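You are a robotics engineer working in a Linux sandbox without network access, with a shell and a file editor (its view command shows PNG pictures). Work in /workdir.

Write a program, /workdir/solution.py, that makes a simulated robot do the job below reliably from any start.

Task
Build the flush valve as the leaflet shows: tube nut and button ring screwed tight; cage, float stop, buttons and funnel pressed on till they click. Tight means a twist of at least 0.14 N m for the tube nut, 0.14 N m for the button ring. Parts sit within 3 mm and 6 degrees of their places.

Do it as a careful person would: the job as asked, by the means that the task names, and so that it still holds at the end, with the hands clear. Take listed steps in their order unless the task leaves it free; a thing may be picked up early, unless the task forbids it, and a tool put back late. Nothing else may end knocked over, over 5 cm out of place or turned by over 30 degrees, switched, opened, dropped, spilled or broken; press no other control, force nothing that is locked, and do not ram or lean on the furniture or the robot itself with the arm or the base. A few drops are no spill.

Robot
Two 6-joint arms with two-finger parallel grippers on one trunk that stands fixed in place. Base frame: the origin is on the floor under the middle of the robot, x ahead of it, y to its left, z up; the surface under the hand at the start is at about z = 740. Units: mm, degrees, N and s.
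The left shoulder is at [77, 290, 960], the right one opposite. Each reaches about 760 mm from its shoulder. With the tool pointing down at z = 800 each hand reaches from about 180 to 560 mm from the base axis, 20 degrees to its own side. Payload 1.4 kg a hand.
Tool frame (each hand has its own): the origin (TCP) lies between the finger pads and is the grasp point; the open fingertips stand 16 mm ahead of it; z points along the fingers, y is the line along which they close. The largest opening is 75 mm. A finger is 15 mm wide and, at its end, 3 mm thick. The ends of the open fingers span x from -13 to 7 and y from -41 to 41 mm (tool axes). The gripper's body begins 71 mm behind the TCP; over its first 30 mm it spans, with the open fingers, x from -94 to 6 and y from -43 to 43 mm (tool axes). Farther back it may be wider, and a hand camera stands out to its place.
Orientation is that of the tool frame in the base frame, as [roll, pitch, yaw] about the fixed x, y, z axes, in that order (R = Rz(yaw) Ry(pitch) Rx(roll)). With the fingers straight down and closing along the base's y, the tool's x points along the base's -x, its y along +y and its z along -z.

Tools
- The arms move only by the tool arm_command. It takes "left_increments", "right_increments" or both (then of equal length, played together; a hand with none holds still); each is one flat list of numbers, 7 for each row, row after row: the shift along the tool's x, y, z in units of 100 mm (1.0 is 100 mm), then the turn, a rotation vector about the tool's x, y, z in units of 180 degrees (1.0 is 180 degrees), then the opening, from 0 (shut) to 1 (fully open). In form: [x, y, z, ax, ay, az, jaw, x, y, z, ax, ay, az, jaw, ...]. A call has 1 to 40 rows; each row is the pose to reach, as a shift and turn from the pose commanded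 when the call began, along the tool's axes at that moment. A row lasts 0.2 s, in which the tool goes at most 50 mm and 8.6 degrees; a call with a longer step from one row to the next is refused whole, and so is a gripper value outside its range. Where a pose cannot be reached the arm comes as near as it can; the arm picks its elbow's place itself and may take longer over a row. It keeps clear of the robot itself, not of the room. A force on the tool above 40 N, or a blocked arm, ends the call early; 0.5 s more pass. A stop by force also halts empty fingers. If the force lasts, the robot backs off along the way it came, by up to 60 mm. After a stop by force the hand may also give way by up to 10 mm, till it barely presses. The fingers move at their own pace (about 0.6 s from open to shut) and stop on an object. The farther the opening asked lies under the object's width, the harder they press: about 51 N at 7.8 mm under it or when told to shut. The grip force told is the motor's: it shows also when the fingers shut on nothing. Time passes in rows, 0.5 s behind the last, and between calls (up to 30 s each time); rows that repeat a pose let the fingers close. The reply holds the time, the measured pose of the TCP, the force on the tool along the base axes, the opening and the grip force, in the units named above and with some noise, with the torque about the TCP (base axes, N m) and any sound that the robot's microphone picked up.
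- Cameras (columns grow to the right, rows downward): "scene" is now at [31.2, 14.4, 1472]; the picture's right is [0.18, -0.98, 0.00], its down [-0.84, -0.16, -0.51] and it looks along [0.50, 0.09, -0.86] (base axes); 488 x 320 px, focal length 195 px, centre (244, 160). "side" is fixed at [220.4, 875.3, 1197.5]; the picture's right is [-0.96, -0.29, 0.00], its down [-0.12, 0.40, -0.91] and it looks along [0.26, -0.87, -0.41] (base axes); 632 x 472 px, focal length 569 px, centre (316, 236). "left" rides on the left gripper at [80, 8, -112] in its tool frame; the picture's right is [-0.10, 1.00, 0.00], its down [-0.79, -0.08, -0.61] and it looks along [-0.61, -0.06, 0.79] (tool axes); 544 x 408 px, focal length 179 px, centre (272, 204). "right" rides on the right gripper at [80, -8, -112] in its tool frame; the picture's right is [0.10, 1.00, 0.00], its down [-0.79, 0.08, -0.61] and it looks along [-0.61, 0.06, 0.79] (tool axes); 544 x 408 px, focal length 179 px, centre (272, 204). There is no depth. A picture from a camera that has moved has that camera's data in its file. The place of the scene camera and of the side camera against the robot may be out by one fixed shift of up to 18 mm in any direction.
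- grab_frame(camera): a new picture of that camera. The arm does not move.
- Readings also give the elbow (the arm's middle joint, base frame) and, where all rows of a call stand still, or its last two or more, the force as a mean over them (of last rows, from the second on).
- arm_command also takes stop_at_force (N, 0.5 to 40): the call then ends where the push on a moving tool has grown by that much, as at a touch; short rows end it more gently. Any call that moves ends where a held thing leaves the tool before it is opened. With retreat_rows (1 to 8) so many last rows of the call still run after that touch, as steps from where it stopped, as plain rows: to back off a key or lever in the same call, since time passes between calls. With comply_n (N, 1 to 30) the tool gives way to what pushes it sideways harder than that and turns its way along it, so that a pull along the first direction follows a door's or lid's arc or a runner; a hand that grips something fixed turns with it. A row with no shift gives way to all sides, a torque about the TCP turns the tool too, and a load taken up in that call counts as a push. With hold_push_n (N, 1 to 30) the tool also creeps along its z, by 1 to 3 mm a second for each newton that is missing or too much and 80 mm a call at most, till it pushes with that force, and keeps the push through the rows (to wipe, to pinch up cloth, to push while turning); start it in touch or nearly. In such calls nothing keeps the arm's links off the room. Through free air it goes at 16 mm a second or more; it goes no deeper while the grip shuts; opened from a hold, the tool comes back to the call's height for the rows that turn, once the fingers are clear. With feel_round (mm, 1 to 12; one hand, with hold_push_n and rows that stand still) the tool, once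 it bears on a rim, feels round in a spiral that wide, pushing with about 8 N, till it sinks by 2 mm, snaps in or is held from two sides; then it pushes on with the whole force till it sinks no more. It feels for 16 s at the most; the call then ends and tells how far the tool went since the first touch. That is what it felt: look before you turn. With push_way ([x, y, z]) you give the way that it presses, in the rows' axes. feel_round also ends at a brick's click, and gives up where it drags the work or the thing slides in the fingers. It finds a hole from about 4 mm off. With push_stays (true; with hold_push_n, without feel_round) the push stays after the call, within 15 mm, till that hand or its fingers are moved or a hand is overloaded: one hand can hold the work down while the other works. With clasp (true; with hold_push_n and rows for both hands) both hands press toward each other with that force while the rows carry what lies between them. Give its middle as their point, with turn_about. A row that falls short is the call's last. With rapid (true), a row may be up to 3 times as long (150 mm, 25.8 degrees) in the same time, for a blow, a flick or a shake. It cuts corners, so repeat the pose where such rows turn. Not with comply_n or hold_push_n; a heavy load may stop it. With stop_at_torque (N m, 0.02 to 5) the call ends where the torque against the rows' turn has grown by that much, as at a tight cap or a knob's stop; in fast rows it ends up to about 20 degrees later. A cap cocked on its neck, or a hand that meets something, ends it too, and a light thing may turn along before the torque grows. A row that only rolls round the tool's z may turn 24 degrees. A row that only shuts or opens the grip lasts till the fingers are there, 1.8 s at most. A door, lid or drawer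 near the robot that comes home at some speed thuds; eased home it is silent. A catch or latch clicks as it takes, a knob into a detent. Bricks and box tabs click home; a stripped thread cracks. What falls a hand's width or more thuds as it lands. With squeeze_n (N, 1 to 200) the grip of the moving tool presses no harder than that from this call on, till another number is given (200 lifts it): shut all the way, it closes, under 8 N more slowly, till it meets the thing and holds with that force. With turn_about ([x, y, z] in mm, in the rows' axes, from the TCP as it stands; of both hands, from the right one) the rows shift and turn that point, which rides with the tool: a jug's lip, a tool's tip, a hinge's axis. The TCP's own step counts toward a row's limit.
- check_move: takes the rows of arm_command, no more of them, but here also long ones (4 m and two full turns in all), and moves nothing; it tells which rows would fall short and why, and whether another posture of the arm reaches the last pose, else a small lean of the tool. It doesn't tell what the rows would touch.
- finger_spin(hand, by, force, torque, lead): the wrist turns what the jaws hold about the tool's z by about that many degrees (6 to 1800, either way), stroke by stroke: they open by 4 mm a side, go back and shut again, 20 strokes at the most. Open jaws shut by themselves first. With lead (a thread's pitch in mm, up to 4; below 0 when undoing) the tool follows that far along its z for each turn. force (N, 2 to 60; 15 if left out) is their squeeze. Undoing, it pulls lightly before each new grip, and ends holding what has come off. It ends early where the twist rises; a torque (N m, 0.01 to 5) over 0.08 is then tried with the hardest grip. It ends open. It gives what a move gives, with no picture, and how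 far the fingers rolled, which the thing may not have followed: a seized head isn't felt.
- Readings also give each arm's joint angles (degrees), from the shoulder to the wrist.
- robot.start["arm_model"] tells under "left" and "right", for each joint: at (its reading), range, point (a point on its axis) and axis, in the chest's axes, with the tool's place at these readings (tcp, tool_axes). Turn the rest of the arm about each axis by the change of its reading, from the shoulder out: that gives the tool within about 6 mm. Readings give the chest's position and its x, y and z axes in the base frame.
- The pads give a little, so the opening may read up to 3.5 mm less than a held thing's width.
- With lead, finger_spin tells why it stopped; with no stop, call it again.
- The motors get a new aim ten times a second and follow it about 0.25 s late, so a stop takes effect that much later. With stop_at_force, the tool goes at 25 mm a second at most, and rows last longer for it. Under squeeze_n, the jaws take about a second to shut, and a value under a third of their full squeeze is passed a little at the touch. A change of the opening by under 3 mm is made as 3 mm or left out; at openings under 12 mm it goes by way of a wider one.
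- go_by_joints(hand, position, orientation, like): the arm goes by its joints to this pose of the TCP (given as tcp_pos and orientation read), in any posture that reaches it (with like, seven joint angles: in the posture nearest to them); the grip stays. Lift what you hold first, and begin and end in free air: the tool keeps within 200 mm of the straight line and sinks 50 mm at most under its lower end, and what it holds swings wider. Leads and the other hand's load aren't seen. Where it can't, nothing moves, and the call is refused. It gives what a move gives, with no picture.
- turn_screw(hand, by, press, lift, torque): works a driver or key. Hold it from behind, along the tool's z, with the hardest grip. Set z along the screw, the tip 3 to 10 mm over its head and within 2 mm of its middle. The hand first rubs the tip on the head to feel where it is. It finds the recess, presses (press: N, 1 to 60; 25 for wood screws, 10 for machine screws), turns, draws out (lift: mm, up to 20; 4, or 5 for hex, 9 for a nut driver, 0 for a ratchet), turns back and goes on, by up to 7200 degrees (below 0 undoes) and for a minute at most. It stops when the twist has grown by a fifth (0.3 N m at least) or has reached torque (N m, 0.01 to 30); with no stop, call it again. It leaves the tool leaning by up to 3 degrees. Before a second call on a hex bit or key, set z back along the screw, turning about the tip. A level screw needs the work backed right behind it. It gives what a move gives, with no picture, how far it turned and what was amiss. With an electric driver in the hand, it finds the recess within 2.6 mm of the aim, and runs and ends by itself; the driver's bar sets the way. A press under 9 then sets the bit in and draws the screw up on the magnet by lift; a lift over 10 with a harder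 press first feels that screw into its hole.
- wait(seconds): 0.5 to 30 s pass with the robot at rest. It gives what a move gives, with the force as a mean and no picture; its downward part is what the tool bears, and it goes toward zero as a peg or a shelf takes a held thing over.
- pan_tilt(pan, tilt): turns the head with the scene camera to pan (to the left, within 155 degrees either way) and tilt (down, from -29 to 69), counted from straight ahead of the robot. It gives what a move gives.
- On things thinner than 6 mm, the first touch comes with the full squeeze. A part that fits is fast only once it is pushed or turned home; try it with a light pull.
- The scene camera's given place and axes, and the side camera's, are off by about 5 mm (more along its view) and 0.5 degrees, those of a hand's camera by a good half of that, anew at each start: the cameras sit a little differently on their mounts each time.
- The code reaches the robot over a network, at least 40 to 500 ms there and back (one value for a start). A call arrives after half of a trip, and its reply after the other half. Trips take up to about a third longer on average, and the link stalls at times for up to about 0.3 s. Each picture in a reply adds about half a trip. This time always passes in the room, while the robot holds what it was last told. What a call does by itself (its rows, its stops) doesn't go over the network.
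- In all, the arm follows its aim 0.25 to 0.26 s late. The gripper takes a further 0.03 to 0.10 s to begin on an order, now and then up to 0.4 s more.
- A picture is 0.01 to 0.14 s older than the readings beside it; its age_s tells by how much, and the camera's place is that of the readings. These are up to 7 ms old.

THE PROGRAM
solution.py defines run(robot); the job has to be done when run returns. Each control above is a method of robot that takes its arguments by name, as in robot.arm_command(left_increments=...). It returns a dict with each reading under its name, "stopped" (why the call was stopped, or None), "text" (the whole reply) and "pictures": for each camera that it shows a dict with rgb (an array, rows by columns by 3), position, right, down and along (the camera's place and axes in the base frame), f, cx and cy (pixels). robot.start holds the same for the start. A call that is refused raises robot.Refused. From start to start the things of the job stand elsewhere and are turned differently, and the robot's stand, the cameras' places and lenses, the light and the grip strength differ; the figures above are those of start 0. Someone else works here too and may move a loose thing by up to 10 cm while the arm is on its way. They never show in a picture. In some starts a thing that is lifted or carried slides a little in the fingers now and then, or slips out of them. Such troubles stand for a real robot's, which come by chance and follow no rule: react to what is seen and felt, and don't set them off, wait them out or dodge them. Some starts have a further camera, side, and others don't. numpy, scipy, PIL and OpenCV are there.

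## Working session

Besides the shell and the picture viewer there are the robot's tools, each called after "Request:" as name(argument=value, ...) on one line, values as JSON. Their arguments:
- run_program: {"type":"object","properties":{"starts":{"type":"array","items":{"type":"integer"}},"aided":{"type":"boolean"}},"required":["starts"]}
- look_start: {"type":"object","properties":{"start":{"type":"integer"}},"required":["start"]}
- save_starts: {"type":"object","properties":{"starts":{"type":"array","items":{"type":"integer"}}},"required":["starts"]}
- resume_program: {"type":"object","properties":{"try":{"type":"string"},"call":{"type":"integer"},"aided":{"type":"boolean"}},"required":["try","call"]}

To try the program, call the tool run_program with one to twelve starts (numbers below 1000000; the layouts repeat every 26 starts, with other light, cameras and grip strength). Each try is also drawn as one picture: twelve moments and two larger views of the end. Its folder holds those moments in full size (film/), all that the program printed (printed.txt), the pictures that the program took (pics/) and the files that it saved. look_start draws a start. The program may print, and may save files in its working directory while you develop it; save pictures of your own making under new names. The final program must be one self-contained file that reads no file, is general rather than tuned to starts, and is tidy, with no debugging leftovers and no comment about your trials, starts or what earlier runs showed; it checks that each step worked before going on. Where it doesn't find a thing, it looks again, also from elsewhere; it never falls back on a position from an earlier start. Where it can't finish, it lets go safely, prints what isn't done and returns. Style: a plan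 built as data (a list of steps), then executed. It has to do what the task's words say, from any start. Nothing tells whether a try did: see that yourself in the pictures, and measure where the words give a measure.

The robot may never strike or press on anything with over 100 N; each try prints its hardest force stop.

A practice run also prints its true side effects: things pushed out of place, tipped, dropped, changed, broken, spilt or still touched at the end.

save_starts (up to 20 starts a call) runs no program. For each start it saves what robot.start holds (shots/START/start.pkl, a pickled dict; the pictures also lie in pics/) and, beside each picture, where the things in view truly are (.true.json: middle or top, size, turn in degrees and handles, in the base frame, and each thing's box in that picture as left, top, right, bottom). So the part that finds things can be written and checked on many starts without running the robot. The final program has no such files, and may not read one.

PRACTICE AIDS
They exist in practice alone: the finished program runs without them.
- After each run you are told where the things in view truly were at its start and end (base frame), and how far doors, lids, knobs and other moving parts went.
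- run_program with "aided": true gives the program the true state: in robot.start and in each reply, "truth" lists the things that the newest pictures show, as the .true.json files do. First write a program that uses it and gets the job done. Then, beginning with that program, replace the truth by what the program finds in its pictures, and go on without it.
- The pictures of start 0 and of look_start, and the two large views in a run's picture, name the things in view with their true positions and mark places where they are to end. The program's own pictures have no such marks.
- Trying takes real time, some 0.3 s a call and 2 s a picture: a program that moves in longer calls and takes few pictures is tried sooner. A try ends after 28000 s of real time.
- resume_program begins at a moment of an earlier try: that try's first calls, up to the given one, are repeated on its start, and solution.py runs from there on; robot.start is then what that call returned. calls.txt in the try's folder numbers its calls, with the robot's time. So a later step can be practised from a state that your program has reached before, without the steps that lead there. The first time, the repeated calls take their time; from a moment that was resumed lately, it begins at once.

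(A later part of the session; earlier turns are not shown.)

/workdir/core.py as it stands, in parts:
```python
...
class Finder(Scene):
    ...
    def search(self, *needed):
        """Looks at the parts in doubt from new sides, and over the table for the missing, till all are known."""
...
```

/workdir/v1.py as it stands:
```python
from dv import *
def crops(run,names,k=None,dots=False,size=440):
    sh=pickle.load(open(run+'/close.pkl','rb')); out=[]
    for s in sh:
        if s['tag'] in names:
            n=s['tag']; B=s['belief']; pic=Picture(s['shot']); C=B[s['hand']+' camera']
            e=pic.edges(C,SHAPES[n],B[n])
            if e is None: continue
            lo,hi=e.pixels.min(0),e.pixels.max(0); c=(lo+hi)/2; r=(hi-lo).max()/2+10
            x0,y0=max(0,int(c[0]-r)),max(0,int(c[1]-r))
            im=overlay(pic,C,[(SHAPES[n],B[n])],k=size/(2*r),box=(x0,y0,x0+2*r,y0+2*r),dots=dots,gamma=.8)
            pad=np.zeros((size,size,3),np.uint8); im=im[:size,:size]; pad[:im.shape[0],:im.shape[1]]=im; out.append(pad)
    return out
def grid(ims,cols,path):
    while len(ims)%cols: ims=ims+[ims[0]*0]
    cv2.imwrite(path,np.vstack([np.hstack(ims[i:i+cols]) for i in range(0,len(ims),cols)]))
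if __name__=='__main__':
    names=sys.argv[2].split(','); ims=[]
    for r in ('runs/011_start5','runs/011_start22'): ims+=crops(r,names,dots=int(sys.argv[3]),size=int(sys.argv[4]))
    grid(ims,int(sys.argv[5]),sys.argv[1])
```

Request:
run_program(starts=[52,53,54,55,57,58,61], aided=true)

```text
start 52: the program ran to its end; ended at 1895 s after 1518 calls; force stops 0; side effects: none; picture: runs/029_start52/film.png
truly, at the start (base frame, mm): valve foot middle [476.0, 56.0, 790.0], turned 112.0 degrees; valve seal middle [358.0, 65.0, 747.0], turned -155.0 degrees; valve piston middle [435.0, 307.0, 774.0], turned -91.0 degrees; ring float middle [594.0, -76.0, 755.0], turned -170.0 degrees; overflow tube middle [491.0, -247.0, 807.0], turned -72.0 degrees; side float middle [372.0, 205.0, 754.0], turned 9.0 degrees; valve cover middle [617.0, -345.0, 755.0], turned -175.0 degrees; tube nut middle [546.0, -171.0, 747.0], turned 103.0 degrees; valve cage middle [533.0, 282.0, 768.0], turned 119.0 degrees; float stop middle [439.0, 440.0, 748.0], turned 47.0 degrees; button ring middle [401.0, -280.0, 747.0], turned 12.0 degrees; large flush button middle [604.0, 68.0, 749.0], turned -151.0 degrees; small flush button middle [379.0, -187.0, 747.0], turned -9.0 degrees; overflow funnel middle [730.0, -237.0, 753.0], turned -49.0 degrees
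truly, at the end (base frame, mm): valve foot middle [370.0, 60.0, 790.0], turned 81.0 degrees; valve seal middle [368.0, 51.0, 763.0], turned -74.0 degrees; valve piston middle [368.0, 51.0, 804.0], turned 151.0 degrees; ring float middle [368.0, 51.0, 789.0], turned -71.0 degrees; overflow tube middle [378.0, 114.0, 823.0], turned 33.0 degrees; side float middle [362.0, 2.0, 804.0], turned -77.0 degrees; valve cover middle [373.0, 77.0, 864.0], turned 82.0 degrees; tube nut middle [378.0, 114.0, 772.0], turned 141.0 degrees; valve cage middle [369.0, 51.0, 806.0], turned -39.0 degrees; float stop middle [361.0, 2.0, 837.0], turned -94.0 degrees; button ring middle [369.0, 51.0, 870.0], turned 6.0 degrees; large flush button middle [368.0, 41.0, 880.0], turned -129.0 degrees; small flush button middle [371.0, 63.0, 880.0], turned -22.0 degrees; overflow funnel middle [378.0, 114.0, 891.0], turned -92.0 degrees
1694 Trouble: the large button does not go on
1824 Trouble: the funnel is not where it was
1895 UNDONE [] calls 1518 cpu 336

start 53: the program ran to its end; ended at 770 s after 425 calls; force stops 0; side effects: none; picture: runs/029_start53/film.png
truly, at the start (base frame, mm): valve foot middle [487.0, -53.0, 790.0], turned 89.0 degrees; valve seal middle [415.0, 79.0, 747.0], turned 35.0 degrees; valve piston middle [589.0, 240.0, 774.0], turned 112.0 degrees; ring float middle [299.0, -40.0, 755.0], turned -25.0 degrees; overflow tube middle [493.0, -258.0, 807.0], turned -94.0 degrees; side float middle [311.0, 207.0, 754.0], turned -119.0 degrees; valve cover middle [301.0, -242.0, 755.0], turned 80.0 degrees; tube nut middle [386.0, -207.0, 747.0], turned 53.0 degrees; valve cage middle [431.0, 199.0, 768.0], turned -107.0 degrees;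 float stop middle [262.0, 42.0, 748.0], turned -90.0 degrees; button ring middle [440.0, -407.0, 747.0], turned 142.0 degrees; large flush button middle [370.0, -490.0, 749.0], turned 126.0 degrees; small flush button middle [421.0, -80.0, 747.0], turned 78.0 degrees; overflow funnel middle [291.0, -475.0, 753.0], turned 124.0 degrees; leaflet middle [693.0, -58.0, 873.0], turned -94.0 degrees
truly, at the end (base frame, mm): valve foot middle [336.0, -59.0, 790.0], turned -91.0 degrees; valve seal middle [376.0, -23.0, 751.0], turned 174.0 degrees; valve piston middle [589.0, 240.0, 774.0], turned 112.0 degrees; ring float middle [291.0, 134.0, 755.0], turned -19.0 degrees; overflow tube middle [335.0, -114.0, 823.0], turned 31.0 degrees; side float middle [311.0, 207.0, 754.0], turned -119.0 degrees; valve cover middle [301.0, -242.0, 755.0], turned 80.0 degrees; tube nut middle [336.0, -114.0, 772.0], turned 72.0 degrees; valve cage middle [431.0, 199.0, 768.0], turned -107.0 degrees; float stop middle [262.0, 42.0, 748.0], turned -90.0 degrees; button ring middle [440.0, -407.0, 747.0], turned 142.0 degrees; large flush button middle [370.0, -490.0, 749.0], turned 126.0 degrees; small flush button middle [421.0, -80.0, 747.0], turned 78.0 degrees; overflow funnel middle [291.0, -475.0, 753.0], turned 124.0 degrees
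710 Trouble: the seal has slipped out of the fingers
737 Trouble: the seal is not on its base
761 Trouble: no grasp brings the seal nearer to its place
770 Trouble: no grasp brings the seal nearer to its place
770 Trouble: no grasp brings the seal nearer to its place
770 Trouble: no grasp brings the seal nearer to its place
770 Trouble: no grasp brings the seal nearer to its place
770 UNDONE ['seal', 'piston', 'ring float', 'cage', 'side float', 'float stop', 'cover', 'button ring', 'small button', 'large button', 'funnel'] calls 425 cpu 182

start 54: the program ran to its end; ended at 1617 s after 1159 calls; force stops 0; side effects: none; picture: runs/029_start54/film.png
truly, at the start (base frame, mm): valve foot middle [501.0, 58.0, 790.0], turned 161.0 degrees; valve seal middle [329.0, 111.0, 747.0], turned 176.0 degrees; valve piston middle [504.0, 245.0, 774.0], turned 106.0 degrees; ring float middle [606.0, -109.0, 755.0], turned 48.0 degrees; overflow tube middle [543.0, -123.0, 807.0], turned -74.0 degrees; side float middle [376.0, 245.0, 754.0], turned 76.0 degrees; valve cover middle [343.0, -351.0, 755.0], turned -148.0 degrees; tube nut middle [522.0, -46.0, 747.0], turned 155.0 degrees; valve cage middle [335.0, 493.0, 768.0], turned -157.0 degrees; float stop middle [353.0, 186.0, 748.0], turned 99.0 degrees; button ring middle [500.0, -395.0, 747.0], turned 57.0 degrees; large flush button middle [496.0, -106.0, 749.0], turned -70.0 degrees; small flush button middle [320.0, -51.0, 747.0], turned -19.0 degrees; overflow funnel middle [538.0, -195.0, 753.0], turned 26.0 degrees
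truly, at the end (base frame, mm): valve foot middle [324.0, -49.0, 790.0], turned -95.0 degrees; valve seal middle [326.0, -40.0, 763.0], turned -139.0 degrees; valve piston middle [326.0, -40.0, 804.0], turned 43.0 degrees; ring float middle [326.0, -39.0, 789.0], turned -92.0 degrees; overflow tube middle [320.0, -104.0, 823.0], turned -140.0 degrees; side float middle [330.0, 9.0, 804.0], turned 104.0 degrees; valve cover middle [323.0, -67.0, 864.0], turned -96.0 degrees; tube nut middle [320.0, -104.0, 772.0], turned -61.0 degrees; valve cage middle [325.0, -40.0, 806.0], turned 131.0 degrees; float stop middle [329.0, 10.0, 837.0], turned 104.0 degrees; button ring middle [326.0, -41.0, 870.0], turned -171.0 degrees; large flush button middle [327.0, -31.0, 880.0], turned 18.0 degrees; small flush button middle [324.0, -53.0, 880.0], turned 72.0 degrees; overflow funnel middle [320.0, -104.0, 891.0], turned -65.0 degrees
118 Trouble: the foot is not where it was
1617 UNDONE [] calls 1159 cpu 315

start 55: the program ran to its end; ended at 1651 s after 1224 calls; force stops 0; side effects: none; picture: runs/029_start55/film.png
truly, at the start (base frame, mm): valve foot middle [502.0, -67.0, 790.0], turned 93.0 degrees; valve seal middle [384.0, -82.0, 747.0], turned 175.0 degrees; valve piston middle [369.0, 361.0, 774.0], turned -18.0 degrees; ring float middle [424.0, 111.0, 755.0], turned 176.0 degrees; overflow tube middle [648.0, -126.0, 807.0], turned -84.0 degrees; side float middle [403.0, 50.0, 754.0], turned -101.0 degrees; valve cover middle [484.0, -453.0, 755.0], turned 52.0 degrees; tube nut middle [633.0, 3.0, 747.0], turned -98.0 degrees; valve cage middle [549.0, 126.0, 768.0], turned -170.0 degrees; float stop middle [721.0, 278.0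, 748.0], turned -64.0 degrees; button ring middle [394.0, -179.0, 747.0], turned 67.0 degrees; large flush button middle [675.0, -274.0, 749.0], turned -42.0 degrees; small flush button middle [404.0, 5.0, 747.0], turned 26.0 degrees; overflow funnel middle [503.0, -242.0, 753.0], turned -29.0 degrees
truly, at the end (base frame, mm): valve foot middle [392.0, 179.0, 790.0], turned 80.0 degrees; valve seal middle [391.0, 170.0, 763.0], turned -48.0 degrees; valve piston middle [390.0, 170.0, 804.0], turned -92.0 degrees; ring float middle [390.0, 170.0, 789.0], turned 25.0 degrees; overflow tube middle [402.0, 233.0, 823.0], turned -62.0 degrees; side float middle [382.0, 121.0, 804.0], turned 160.0 degrees; valve cover middle [395.0, 196.0, 864.0], turned 78.0 degrees; tube nut middle [402.0, 233.0, 772.0], turned -150.0 degrees; valve cage middle [391.0, 170.0, 806.0], turned -131.0 degrees; float stop middle [382.0, 121.0, 837.0], turned 177.0 degrees; button ring middle [390.0, 170.0, 870.0], turned 109.0 degrees; large flush button middle [388.0, 161.0, 880.0], turned 22.0 degrees; small flush button middle [392.0, 182.0, 880.0], turned -125.0 degrees; overflow funnel middle [402.0, 233.0, 891.0], turned 0.0 degrees
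1651 UNDONE [] calls 1224 cpu 359

start 57: the program ran to its end; ended at 1838 s after 1092 calls; force stops 0; side effects: none; picture: runs/029_start57/film.png
truly, at the start (base frame, mm): valve foot middle [539.0, 80.0, 790.0], turned 89.0 degrees; valve seal middle [393.0, 286.0, 747.0], turned 127.0 degrees; valve piston middle [550.0, 373.0, 774.0], turned 162.0 degrees; ring float middle [400.0, 379.0, 755.0], turned 42.0 degrees; overflow tube middle [691.0, -9.0, 807.0], turned -56.0 degrees; side float middle [437.0, 472.0, 754.0], turned 163.0 degrees; valve cover middle [675.0, -260.0, 755.0], turned -179.0 degrees; tube nut middle [552.0, -142.0, 747.0], turned 62.0 degrees; valve cage middle [634.0, 289.0, 768.0], turned -173.0 degrees; float stop middle [365.0, 108.0, 748.0], turned -26.0 degrees; button ring middle [432.0, 41.0, 747.0], turned -7.0 degrees; large flush button middle [619.0, -145.0, 749.0], turned 69.0 degrees; small flush button middle [510.0, -43.0, 747.0], turned 152.0 degrees; overflow funnel middle [547.0, -238.0, 753.0], turned 130.0 degrees
truly, at the end (base frame, mm): valve foot middle [358.0, -114.0, 790.0], turned -96.0 degrees; valve seal middle [360.0, -106.0, 763.0], turned 26.0 degrees; valve piston middle [360.0, -105.0, 804.0], turned 37.0 degrees; ring float middle [359.0, -105.0, 789.0], turned -97.0 degrees; overflow tube middle [353.0, -169.0, 823.0], turned -26.0 degrees; side float middle [364.0, -56.0, 804.0], turned 112.0 degrees; valve cover middle [357.0, -131.0, 864.0], turned -96.0 degrees; tube nut middle [353.0, -169.0, 772.0], turned -152.0 degrees; valve cage middle [359.0, -105.0, 806.0], turned -31.0 degrees; float stop middle [365.0, -56.0, 837.0], turned 1.0 degrees; button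 ring middle [360.0, -105.0, 870.0], turned 25.0 degrees; large flush button middle [361.0, -95.0, 880.0], turned 103.0 degrees; small flush button middle [358.0, -117.0, 880.0], turned 85.0 degrees; overflow funnel middle [353.0, -169.0, 891.0], turned -149.0 degrees
1634 Trouble: the small button has not clicked
1838 UNDONE [] calls 1092 cpu 311

start 58: the program ran to its end; ended at 1908 s after 1250 calls; force stops 0; side effects: none; picture: runs/029_start58/film.png
truly, at the start (base frame, mm): valve foot middle [359.0, 18.0, 790.0], turned -31.0 degrees; valve seal middle [486.0, 271.0, 747.0], turned -179.0 degrees; valve piston middle [625.0, 271.0, 774.0], turned 47.0 degrees; ring float middle [501.0, 101.0, 755.0], turned -141.0 degrees; overflow tube middle [447.0, -160.0, 807.0], turned -124.0 degrees; side float middle [417.0, 171.0, 754.0], turned 34.0 degrees; valve cover middle [307.0, -405.0, 755.0], turned -78.0 degrees; tube nut middle [412.0, -108.0, 747.0], turned 64.0 degrees; valve cage middle [638.0, 130.0, 768.0], turned 35.0 degrees; float stop middle [569.0, 214.0, 748.0], turned 12.0 degrees; button ring middle [264.0, -127.0, 747.0], turned -57.0 degrees; large flush button middle [337.0, 161.0, 749.0], turned -155.0 degrees; small flush button middle [322.0, -179.0, 747.0], turned 149.0 degrees; overflow funnel middle [531.0, 27.0, 753.0], turned 148.0 degrees; leaflet middle [739.0, -107.0, 873.0], turned -133.0 degrees
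truly, at the end (base frame, mm): valve foot middle [334.0, 38.0, 790.0], turned 84.0 degrees; valve seal middle [333.0, 29.0, 763.0], turned -96.0 degrees; valve piston middle [333.0, 29.0, 804.0], turned -32.0 degrees; ring float middle [333.0, 28.0, 789.0], turned 157.0 degrees; overflow tube middle [339.0, 93.0, 823.0], turned -53.0 degrees; side float middle [328.0, -20.0, 804.0], turned -56.0 degrees; valve cover middle [336.0, 55.0, 864.0], turned 83.0 degrees; tube nut middle [339.0, 93.0, 772.0], turned 80.0 degrees; valve cage middle [333.0, 29.0, 806.0], turned 142.0 degrees; float stop middle [328.0, -21.0, 837.0], turned 43.0 degrees; button ring middle [332.0, 29.0, 870.0], turned -17.0 degrees; large flush button middle [331.0, 19.0, 880.0], turned 149.0 degrees; small flush button middle [334.0, 41.0, 880.0], turned -46.0 degrees; overflow funnel middle [339.0, 93.0, 891.0], turned 134.0 degrees
768 Trouble: the ring float is not where it was
1908 UNDONE [] calls 1250 cpu 349

start 61: the program ran to its end; ended at 1542 s after 1141 calls; force stops 0; side effects: none; picture: runs/029_start61/film.png
truly, at the start (base frame, mm): valve foot middle [302.0, -160.0, 790.0], turned -92.0 degrees; valve seal middle [654.0, 64.0, 747.0], turned -20.0 degrees; valve piston middle [533.0, -2.0, 774.0], turned -149.0 degrees; ring float middle [305.0, 152.0, 755.0], turned -64.0 degrees; overflow tube middle [558.0, -352.0, 807.0], turned -120.0 degrees; side float middle [394.0, 35.0, 754.0], turned 113.0 degrees; valve cover middle [370.0, -441.0, 755.0], turned -31.0 degrees; tube nut middle [381.0, -202.0, 747.0], turned 170.0 degrees; valve cage middle [477.0, 206.0, 768.0], turned -177.0 degrees; float stop middle [467.0, 118.0, 748.0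], turned -36.0 degrees; button ring middle [507.0, -267.0, 747.0], turned -29.0 degrees; large flush button middle [572.0, -493.0, 749.0], turned -153.0 degrees; small flush button middle [628.0, -184.0, 747.0], turned -118.0 degrees; overflow funnel middle [452.0, -141.0, 753.0], turned 61.0 degrees
truly, at the end (base frame, mm): valve foot middle [327.0, -44.0, 790.0], turned -100.0 degrees; valve seal middle [329.0, -34.0, 763.0], turned 3.0 degrees; valve piston middle [329.0, -35.0, 804.0], turned -116.0 degrees; ring float middle [329.0, -35.0, 789.0], turned -104.0 degrees; overflow tube middle [318.0, -98.0, 823.0], turned -141.0 degrees; side float middle [337.0, 15.0, 804.0], turned -157.0 degrees; valve cover middle [324.0, -61.0, 864.0], turned -100.0 degrees; tube nut middle [318.0, -98.0, 772.0], turned -170.0 degrees; valve cage middle [329.0, -35.0, 806.0], turned -25.0 degrees; float stop middle [337.0, 14.0, 837.0], turned -49.0 degrees; button ring middle [329.0, -35.0, 870.0], turned 69.0 degrees; large flush button middle [331.0, -25.0, 880.0], turned -47.0 degrees; small flush button middle [327.0, -47.0, 880.0], turned 67.0 degrees; overflow funnel middle [318.0, -98.0, 891.0], turned 30.0 degrees
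540 Trouble: the seal is not where it was
1542 UNDONE [] calls 1141 cpu 314
```

View /workdir/runs/029_start53/film.png

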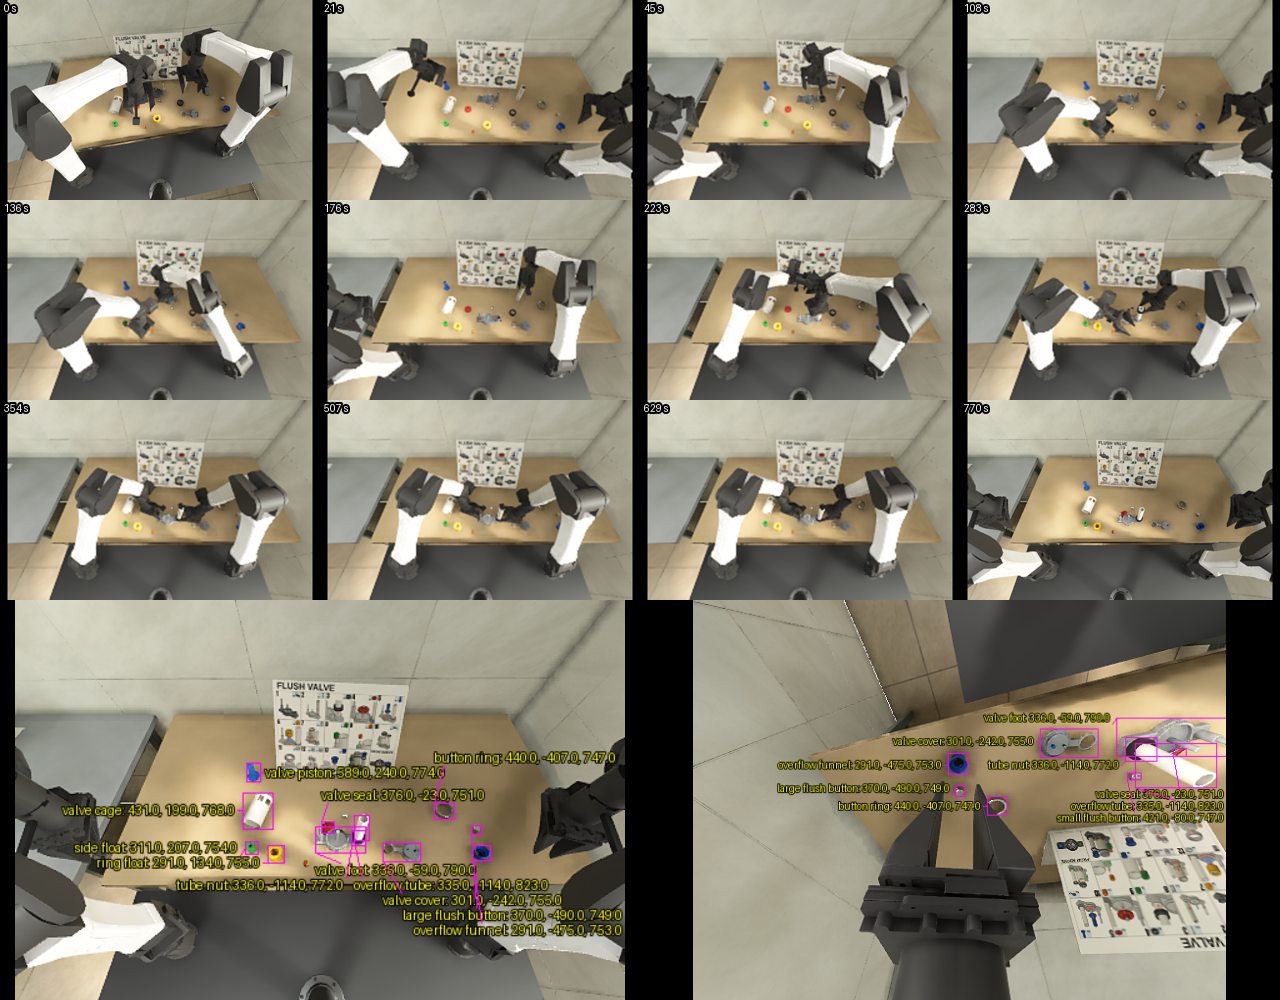

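```bash
cd /workdir; cat lg2.sh; ./lg2.sh 029_start53 640 771 'foot|smon' | cut -c1-230 | head -120
```

```text
#!/bin/bash
# lg2.sh run t0 t1 [keep-regex for ratings] : compact log by sim time
awk -v a=$2 -v b=$3 '$1>=a && $1<=b' runs/$1/log.txt | python3 -c "
import sys,re
keep=re.compile('${4:-foot}')
out=[]
for l in sys.stdin:
    l=re.sub(r' +',' ',l.strip()); t,_,l=l.partition(' ')
    if re.match(r'[<>] (fetch|next_move [a-z ]+\(\(|travel|close_on|bring_on|hover|pick|free_hands|search|attempt|mount .*\(|leave|watch .*T)',l): continue
    if l.startswith('look'):
        w=l.split(); out.append('  L'+w[1]+w[2]+' '+' '.join(x for x in w[3:-2] if keep.match(x))); continue
    if ' moved ' in l:
        l=re.sub(r'\| foot.*|^.* moved|in hand.*','',l); out[-1]+=' mv'+re.sub(r'(\.\d)\d+',r'\1',l).replace('[ ','[').replace(' ]',']').replace('seat ',''); continue
    l=re.sub(r' arm | rows ',' ',l); l=re.sub(r' cpu.*|(left|right) hand out of reach.*',lambda m:' OOR' if 'reach' in m[0] else '',l); l=re.sub(r'M \S+ \S+ (\S+)',r'M\1',l); l=re.sub(r'stopped in row (\d+).*',r'STOP\1',l).replace('squeeze_n','sq').replace(\"'\",'')
    out.append(l[:130])
print('\n'.join(out))
"
#362 r 3 334.1 -113.2 779.4 F -2 -0 1 M-0.10 jaw 41.0 27.4
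#363 r 1 {sq: 200} 334.5 -113.1 779.5 F -3 -0 2 M-0.02 jaw 49.9 0.1
#364 r 3 335.7 -113.9 790.3 F -1 1 -2 M-0.03 jaw 49.9 0.0
  Lr#365 foot:75 smon:96 mv [0.7 0.3 -0.1] off [-0.4 -0.2 0.6] tilt [0.4 -0.5] 
#366 r 15 340.3 -110.0 786.9 F -3 -2 1 M-0.04 jaw 53.9 0.1
  Lr#367 foot:79 mv [-0.1 -0. 0.] off [-0.4 -0.3 0.6] tilt [0.4 -0.5] 
#368 r 3 339.4 -109.6 778.5 F 0 -0 1 M-0.05 jaw 53.9 0.1
  Lr#369 foot:80 mv [-0. -0. 0.] off [-0.4 -0.3 0.7] tilt [0.4 -0.6] 
#370 r 1 {sq: 30} 338.6 -110.0 776.9 F -3 -2 1 M0.00 jaw 41.1 28.1
> twist right nut [0..-90]
#371 r 3 338.7 -109.7 775.7 F -4 -3 8 M0.01 jaw 41.1 27.8
#372 r 18 {stop_at_torque: 0.1} 337.5 -111.1 776.6 F -5 -2 -0 M-0.11 jaw 41.3 28.1 STOP3
#373 r 4 338.0 -111.8 775.7 F -3 -2 5 M-0.08 jaw 41.3 28.6
#374 r 2 338.1 -112.3 776.0 F 2 1 4 M0.26 jaw 41.3 28.4
#375 r 2 337.6 -112.5 775.7 F 2 2 4 M0.33 jaw 41.3 28.2
#376 r 2 335.0 -112.9 775.6 F -2 1 3 M0.51 jaw 41.3 28.8
#377 r 4 334.6 -111.9 776.4 F -1 -1 1 M0.04 jaw 41.3 28.5
< twist [0..-12]
#378 r 3 334.4 -111.4 776.4 F -3 -1 1 M0.03 jaw 41.3 28.5
#379 r 1 {sq: 200} 334.6 -112.0 776.3 F 0 0 -1 M-0.02 jaw 50.2 0.0
#380 r 3 335.6 -111.9 787.8 F 1 1 -0 M-0.01 jaw 50.2 0.1
  Lr#381 foot:75 mv [-3. -0.5 -0.1] off [-0.4 -0.3 0.5] tilt [0.4 -0.6] 
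#382 l 3 341.2 5.2 786.0 F -1 0 -1 M-0.05 jaw 15.0 57.9
#383 l 1 {sq: 200} 341.1 5.0 785.9 F 2 -0 -2 M0.00 jaw 24.0 0.1
#384 l 4 342.2 4.9 824.0 F -1 -0 -2 M-0.01 jaw 24.0 0.1
  Ll#385 foot:69 smon:69 mv [0.2 0.2 -0.5] off [-0.5 -0.4 0.1] tilt [0.6 -0.2] 
< screw None
< mount None
== checkpoint nut call 385
> mount seal
< next_move (right,G(h10 l-15),-60.00,None,True)
> seize right seal G(h10 l-15) -60.00
> park left
#386 l 4 341.1 6.3 884.5 F -4 0 -1 M0.02 jaw 24.0 0.1
#387 l 15 199.0 439.5 1001.3 F 2 1 2 M0.01 jaw 24.0 0.0
#388 r 2 337.9 -111.2 802.7 F -0 -1 -1 M-0.03 jaw 50.2 0.0
#389 r 1 {sq: 200} 338.7 -111.3 803.5 F 2 1 -1 M-0.01 jaw 31.2 0.0
#390 r 14 411.2 85.1 784.5 F 0 -1 1 M-0.01 jaw 31.2 0.0
  Lr#391 foot:74 mv [-0. 0. 0.] 
#392 r 3 408.3 85.5 772.7 F 0 -0 0 M0.01 jaw 31.2 0.1
#393 r 3 409.8 86.4 762.2 F -1 -1 0 M0.01 jaw 31.2 0.2
  Lr#394 foot:77 mv [-0. 0.1 0.] 
#395 r 1 {sq: 200} 411.2 86.3 761.8 F 0 -0 0 M0.03 jaw 16.3 0.4
#396 r 4 410.5 87.0 788.2 F 1 0 -1 M0.01 jaw 16.6 1.6
  Lr#397 foot:77 mv [-0.7 0.2 -0.7] 
#398 r 16 339.0 -44.6 844.5 F 2 1 -0 M0.01 jaw 16.3 0.0
#399 l 23 236.1 11.9 896.1 F -0 2 1 M-0.01 jaw 24.0 0.0
< watch (left)
#400 r 1 {sq: 2.5} 339.0 -44.5 843.5 F -1 -1 -0 M0.03 jaw 0.0 27.0
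PRINT Trouble: the seal has slipped out of the fingers
#401 r 1 {sq: 200} 338.7 -44.9 843.4 F -3 -2 -0 M-0.02 jaw 17.0 0.1
#402 r 1 {sq: 2.5} 338.8 -45.1 842.7 F 0 0 0 M-0.04 jaw 0.0 33.2
#403 r 3 339.9 -43.2 845.6 F -1 -1 -1 M-0.01 jaw 0.0 33.4
#404 r 1 {sq: 200} 339.6 -43.3 845.3 F 1 1 -0 M0.02 jaw 27.0 0.0
#405 r 4 339.6 -42.9 871.4 F -1 -1 -0 M-0.01 jaw 27.0 0.1
> look_on_base seal (right) (0,67.60)
  Lr#406 foot:66 mv [0. 0.1 0.] off [0. 0. 0.] tilt [-0. -0.] 
  Lr#406 foot:70 mv [0. 0.1 0.] off [-0. -0. 67.6] tilt [-0. -0.] 
< look_on_base False
#407 r 2 339.1 -43.0 886.9 F 0 -1 -2 M-0.01 jaw 27.0 0.0
#408 r 10 442.8 -110.1 779.9 F 1 0 1 M-0.02 jaw 27.0 0.0
> look_on_base seal (right) (0,67.60)
  Lr#410 foot:69 smon:53 mv [-0. -0.1 -0.] off [0. 0. 0.] tilt [-0. -0.] 
  Lr#410 foot:71 smon:51 mv [-0. -0.1 0.] off [-0. -0. 67.6] tilt [-0. -0.] 
< look_on_base False
#411 r 15 472.8 -58.6 779.2 F -2 -2 0 M0.02 jaw 27.0 0.0
> look_on_base seal (right) (0,67.60)
  Lr#412 foot:59 smon:70 mv [-0. -0.1 0.] off [0. 0. 0.] tilt [-0. -0.] 
  Lr#412 foot:61 smon:70 mv [-0. -0.1 0.] off [-0. -0. 67.6] tilt [-0. -0.] 
< look_on_base False
#413 r 16 444.6 -110.1 779.3 F -0 -1 0 M0.01 jaw 27.0 0.1
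> lose seal
PRINT Trouble: the seal is not on its base
> park left
#414 l 23 198.4 442.1 1001.2 F -1 -4 -3 M0.05 jaw 24.0 0.0
> park right
#415 r 15 199.5 -454.6 1002.6 F -1 1 -2 M0.02 jaw 27.0 0.1
#416 r 16 485.8 -81.9 838.2 F -1 -2 2 M0.02 jaw 27.0 0.0
  Lr#418 foot:77 smon:56
  Lr#418 foot:77 smon:56
unsure seal:0.0X
#419 r 14 380.1 94.4 836.2 F -1 -1 -0 M0.00 jaw 27.0 0.0
  Lr#421 foot:81 smon:0
  Lr#421 foot:82 smon:83 mv [-0.5 -0.2 -0.] 
unsure seal:1.1
#422 r 4 419.4 135.7 838.7 F -2 -4 -0 M-0.03 jaw 27.0 0.1
  Lr#424 foot:46 smon:87 mv [-0. 0.1 -0.] 
  Lr#424 foot:47 smon:89 mv [-0. -0. -0.] 
unsure
> mount seal
PRINT Trouble: no grasp brings the seal nearer to its place
> park left
> park right
#425 r 21 199.5 -456.3 1003.6 F 2 -1 1 M-0.02 jaw 27.0 0.0
> mount seal
PRINT Trouble: no grasp brings the seal nearer to its place
> park left
> park right
> mount seal
PRINT Trouble: no grasp brings the seal nearer to its place
> park left
> park right
> mount seal
PRINT Trouble: no grasp brings the seal nearer to its place
> park left
> park right
> mount seal
PRINT Trouble: no grasp brings the seal nearer to its place
== checkpoint seal call 425
> park left
> park right
PRINT UNDONE [seal, piston, ring float, cage, side float, float stop, cover, button ring, small button, large button, funnel] call
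```

```bash
cd /workdir && for s in 52 53 54 55 57 58 61; do echo "== $s"; awk '/> pick .* seal/{f=1} /> (pick|mount) .*(piston|foot)/{f=0} f' runs/029_start$s/log.txt | grep "#[0-9]* arm" | sed -E 's/.*(arm [lr]) rows ([0-9]+) (\{[^}]*\})?.*jaw ([0-9.]+) ([0-9.]+)(.*)/\1 \3 \4\/\5\6/' | sed -E "s/arm //; s/'squeeze_n': //; s/ +/ /g" | awk '{split($NF,a,"/")} {print}' | grep -vE " (2[4-9]|[3-7][0-9])\.[0-9]/" | cut -c1-60 | tr '\n' ';'; echo; done; ls runs/029_start53/pics | tail -12; grep -n "seal" runs/029_start53/log.txt | tail -40 | grep -E "moved" | tail -3 | cut -c1-200
```

```text
== 52
l {200} 17.9/7.1 ;l 17.9/8.4 ;l 17.9/7.9 ;l 17.9/7.5 ;l 17.9/7.6 ;l 17.9/8.3 ;l {200} 17.0/0.8 ;l 17.0/0.6 ;l 17.0/0.8 ;l 17.0/0.2 ;l 17.0/0.9 ;l 17.0/0.4 ;l 17.0/1.0 ;l 17.0/2.1 ;l 16.6/1.2 ;l 16.6/0.8 ;l 16.6/0.6 ;l 17.8/6.9 ;l 17.8/6.8 ;l 17.8/6.3 ;l 17.8/6.7 ;l 17.8/6.5 ;l 17.8/6.4 ;l 17.8/6.6 ;
== 53
r {200} 16.3/0.4 ;r 16.6/1.6 ;r 16.3/0.0 ;r {2.5} 0.0/27.0 ;r {200} 17.0/0.1 ;r {2.5} 0.0/33.2 ;r 0.0/33.4 ;
== 54
r {200} 16.6/55.7 stopped in row 1 (right hand): the held th;r 16.6/56.6 ;r 16.6/55.8 ;r 16.6/55.4 ;r 16.6/56.1 ;r 16.6/56.1 ;r 16.6/56.0 ;r 16.6/56.1 ;r 16.6/55.8 ;r 16.6/56.2 ;r 16.6/56.2 ;r 16.6/56.3 ;r 16.6/55.7 ;r 16.6/55.8 ;r 16.6/56.3 ;r 16.6/56.3 ;
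== 55
r 23.9/0.0 ;r 23.9/0.1 ;l {200} 17.9/11.0 ;l 17.9/11.1 ;l 17.9/11.5 ;r 23.9/0.0 ;l 17.9/11.2 ;l 17.9/11.6 ;l 17.9/11.3 ;l 17.9/11.0 ;l 17.9/11.6 ;l 17.9/10.8 ;l 17.9/10.7 ;l 17.9/11.1 ;l 17.9/10.7 ;
== 57
l {200} 17.8/11.9 ;l 17.8/11.3 ;l 17.8/11.9 ;l 17.8/12.3 ;l 17.8/11.7 ;l 17.8/11.6 ;l 18.1/13.6 ;l 18.1/13.9 ;l 18.1/13.7 ;l 18.1/13.2 ;l 18.1/13.8 ;l 18.1/13.4 ;l 18.1/13.6 ;
== 58
l {200} 17.1/0.7 ;l 17.1/0.4 ;l 17.1/1.1 ;l 17.1/0.6 ;l 17.1/1.9 ;l 16.5/50.1 ;l 16.5/50.3 ;l 16.5/50.4 ;l 16.5/50.4 ;l 16.5/50.5 ;l 16.5/49.5 ;l 16.5/50.0 ;
== 61
l {200} 16.6/1.4 ;l 16.6/1.8 ;l 16.6/1.3 ;l 16.6/1.4 ;l 16.6/0.0 ;l 16.6/0.9 ;r {200} 17.0/0.9 ;r 17.0/1.3 ;r 17.0/1.1 ;r 17.0/0.6 ;r 17.0/1.5 ;r 17.0/0.4 ;r 18.2/8.0 ;r 18.2/8.1 ;r 18.2/8.3 ;r 18.2/8.1 ;r 18.2/7.8 ;r 18.2/8.0 ;r 18.2/8.1 ;
463_right.json
463_right.png
464_right.json
464_right.png
466_right.json
466_right.png
467_right.json
467_right.png
469_right.json
469_right.png
470_right.json
470_right.png
784: 757.0        seal T(377,-21,757;yaw 40 tilt 145) moved [-0.5 -0.2 -0. ]  | foot T(335,-50,740;yaw -91 tilt 0)
789: 761.0        seal T(377,-21,757;yaw 42 tilt 145) moved [-0.   0.1 -0. ]  | foot T(335,-50,740;yaw -91 tilt 0)
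791: 761.0        seal T(377,-21,757;yaw 43 tilt 145) moved [-0. -0. -0.]  | foot T(335,-50,740;yaw -91 tilt 0)
```

```bash
cd /workdir && python3 ov.py 029_start53 397,410,412,421 0 420 70 seal; cat ov.py | head -30
```

```text
"""ov.py run calls [dots] [size] [radius px] [focus]: crops of looks with the belief drawn in"""
from harness import *
from v1 import grid
def crop(run,n,dots=1,size=400,rad_=None,focus=None):
    d=pickle.load(open('/workdir/runs/%s/ov/%04d.pkl'%(run,n),'rb')); B=d['after']; pic=Picture(d['shot']); C=B[d['hand']+' camera']; f=focus or d['focus']
    items=[(SHAPES[k],B[k]) for k in SHAPES if k in B]
    if f in B and rad_!=0:
        X=carry(inv(C)@B[f],SHAPES[f].middle); c=pic.project(X); r=rad_ or max(30,1.4*SHAPES[f].radius*pic.focal/X[2])
    else: c=np.array([272,204]); r=272
    x0,y0=[int(np.clip(c[i]-r,0,max(0,pic.extent[i]-2*r))) for i in (0,1)]
    im=overlay(pic,C,items,k=size/(2*r),box=(x0,y0,x0+2*r,y0+2*r),dots=dots,gamma=.8)
    pad=np.zeros((size,size,3),np.uint8); im=im[:size,:size]; pad[:im.shape[0],:im.shape[1]]=im
    cv2.putText(pad,'%d%s'%(n,d['hand'][0]),(4,18),0,.6,(0,255,255),2); return pad
if __name__=='__main__':
    a=sys.argv; ims=[crop(a[1],int(n),*[int(v) for v in a[3:6]],*a[6:]) for n in a[2].split(',')]
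    size=ims[0].shape[0]; grid(ims,min(len(ims),1600//size),'/workdir/v/a.png')
```

View /workdir/v/a.png

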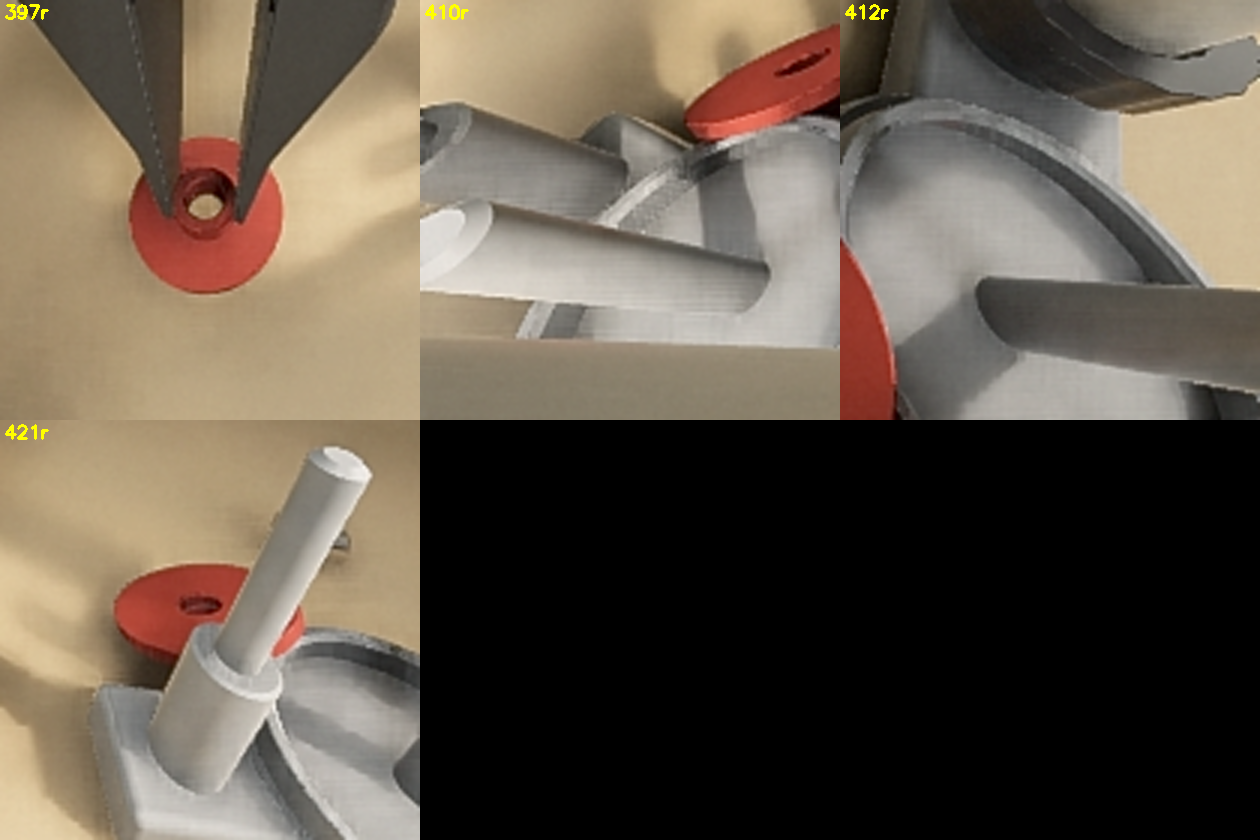

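```bash
cd /workdir && cat > t38.py <<'EOF'
"""slides in hand and sounds"""
import re,sys,numpy as np
for r in sys.argv[1:]:
    out=[];prev={};state=''
    for l in open(f'runs/{r}/log.txt'):
        t=l.split()[0] if l.strip() else ''
        m=re.search(r'> (pick|bring_on|press|put_down|leave|lower|regrip|screw) ',l)
        if m:
            state=m[1]
            if m[1] in('pick','regrip'): prev={}
        m=re.search(r'^\s*\S+\s+([a-z ]+) T\(.*in hand \[([^\]]*)\]',l)
        if m:
            v=np.array(m[2].split(),float)
            if m[1] in prev and np.linalg.norm(v-prev[m[1]])>2.2: out.append('%s %s %s slid %s'%(t,m[1],state,(v-prev[m[1]]).round(1)))
            prev[m[1]]=v
        m=re.search(r'(heard: (?!snap)[^|]*|the held thing[^|]{0,30})',l)
        if m: out.append('%s %s %s'%(t,state,m[1].strip()))
    print(r,'; '.join(out))
EOF
python3 t38.py $(cd runs; ls -d 029_* 023_* 022_*) | cut -c1-900
```

```text
022_start11 98.1 foot put_down slid [ 1.  -0.2  4.6]; 261.5 nut bring_on slid [3.7 0.  1.6]; 659.6 pick the held thing left the tool; the commanded; 659.6 pick the held thing left the tool; the commanded
022_start24 52.8 seal put_down slid [-4.7  0.2  3.3]; 241.2 nut bring_on slid [-3.5 -0.1 -0.4]; 245.3 nut bring_on slid [2.6 0.  1.6]
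022_start25 1148.3 cage put_down slid [-0.8  0.1  2.8]; 1484.2 button ring bring_on slid [-2.6  0.   1.5]
022_start7 665.7 seal bring_on slid [-1.6  0.   2.8]; 665.7 seal bring_on slid [ 2.5 -0.4 -3.1]; 668.9 seal bring_on slid [-2.7  0.1  3.3]; 668.9 seal bring_on slid [ 2.4 -0.1 -3.3]; 700.0 seal bring_on slid [-2.  -0.4  3.3]; 700.0 seal bring_on slid [ 2.9  0.8 -3.9]
023_start14 967.9 seal bring_on slid [-0.8  0.   3.2]
023_start19 694.2 seal bring_on slid [6.9 0.8 7.9]
023_start22 783.2 piston bring_on slid [ 0.7  0.  -2.3]; 786.5 piston bring_on slid [ 0.3  0.2 -2.3]; 789.4 piston bring_on slid [-0.4 -0.2  2.3]; 789.4 piston bring_on slid [ 0.2  0.2 -2.5]; 827.6 ring float bring_on slid [1.5 0.  3.6]; 1149.6 cover bring_on slid [ 0.3 -0.4  2.8]; 1569.5 small button bring_on slid [-2.2  0.  -1.8]; 1572.5 small button bring_on slid [ 3.1 -0.1  2. ]; 1576.8 small button bring_on slid [5.7 0.  3.4]; 1580.4 small button bring_on slid [-2.1 -0.1 -4.1]; 1580.4 small button bring_on slid [-2.4  0.   1. ]; 1583.9 small button bring_on slid [-1.6  0.  -2.2]; 1657.2 large button bring_on slid [-8.1 -0.2  2.5]; 1657.2 large button bring_on slid [ 7.9  0.  -2.9]; 1667.0 large button bring_on slid [-4.5 -0.1 -4.1]; 1667.0 large button bring_on slid [4.4 0.  3.6]
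023_start25 660.8 seal bring_on slid [-2.3  0.   4.6]; 660.8 seal bring_on slid [ 1.7  0.2 -2.3]; 1921.8 regrip heard: thud
023_start7 292.0 tube bring_on slid [2.5 0.2 0.1]; 294.7 tube bring_on slid [-1.8  1.2  3.5]; 297.6 tube bring_on slid [ 2.4 -0.3 -5. ]; 297.6 tube bring_on slid [-2.6  0.1  5.2]; 299.9 tube bring_on slid [ 2.7 -0.2 -5.1]
023_start8 258.4 nut bring_on slid [-2.8 -0.1  4.4]; 796.3 ring float bring_on slid [ 1.8  0.1 -1.5]; 2122.2 pick heard: thud
029_start52 1756.2 large button bring_on slid [11.8  0.2  6.2]; 1759.7 large button bring_on slid [-12.3  -0.4  -5.5]
029_start53 280.9 nut bring_on slid [1.  0.  2.1]
029_start54 283.2 nut bring_on slid [-2.3 -0.1 -0.7]; 599.6 pick the held thing left the tool; the commanded
029_start55 759.6 ring float bring_on slid [ 7.6 -0.2 -1.6]; 762.7 ring float bring_on slid [-6.4  0.3 -0.2]; 762.7 ring float bring_on slid [ 6.5 -0.1 -0.3]; 765.8 ring float bring_on slid [-6.6  0.2  0.1]; 765.8 ring float bring_on slid [ 5.4 -0.1  0. ]; 770.2 ring float bring_on slid [-5.4  0.1  0.3]; 1161.5 button ring bring_on slid [0.9 0.  7.1]; 1164.1 button ring bring_on slid [-0.6  0.  -7.4]; 1164.1 button ring bring_on slid [1.3 0.1 6.5]; 1166.6 button ring bring_on slid [-1.3 -0.  -6.6]; 1166.6 button ring bring_on slid [1.3 0.  6.4]; 1170.5 button ring bring_on slid [-1.8 -0.  -3.6]; 1170.5 button ring bring_on slid [1.  0.  4.3]; 1619.4 funnel bring_on slid [ 3.8 -0.2  0. ]; 1622.0 funnel bring_on slid [-3.7  0.2 -0.2]; 1622.0 funnel bring_on slid [ 4.4 -0.2 -0.5]; 1624.7 funnel bring_on slid [-4.2  0.2  0. ]; 1624.7 funnel bring_on slid [ 4.  -0.2  0. ]; 1628.5 funnel bring
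029_start57 1614.5 small button bring_on slid [ 2.7 -0.1 -0.1]; 1614.5 small button bring_on slid [-2.9  0.1 -0.6]
029_start58 1641.6 small button bring_on slid [ 2.3  0.1 -0.1]
029_start61 1036.6 button ring bring_on slid [-2.2  0.   0.7]; 1373.4 small button bring_on slid [-2.3  0.  -0.4]; 1459.5 large button bring_on slid [-6.3  0.  11. ]
```

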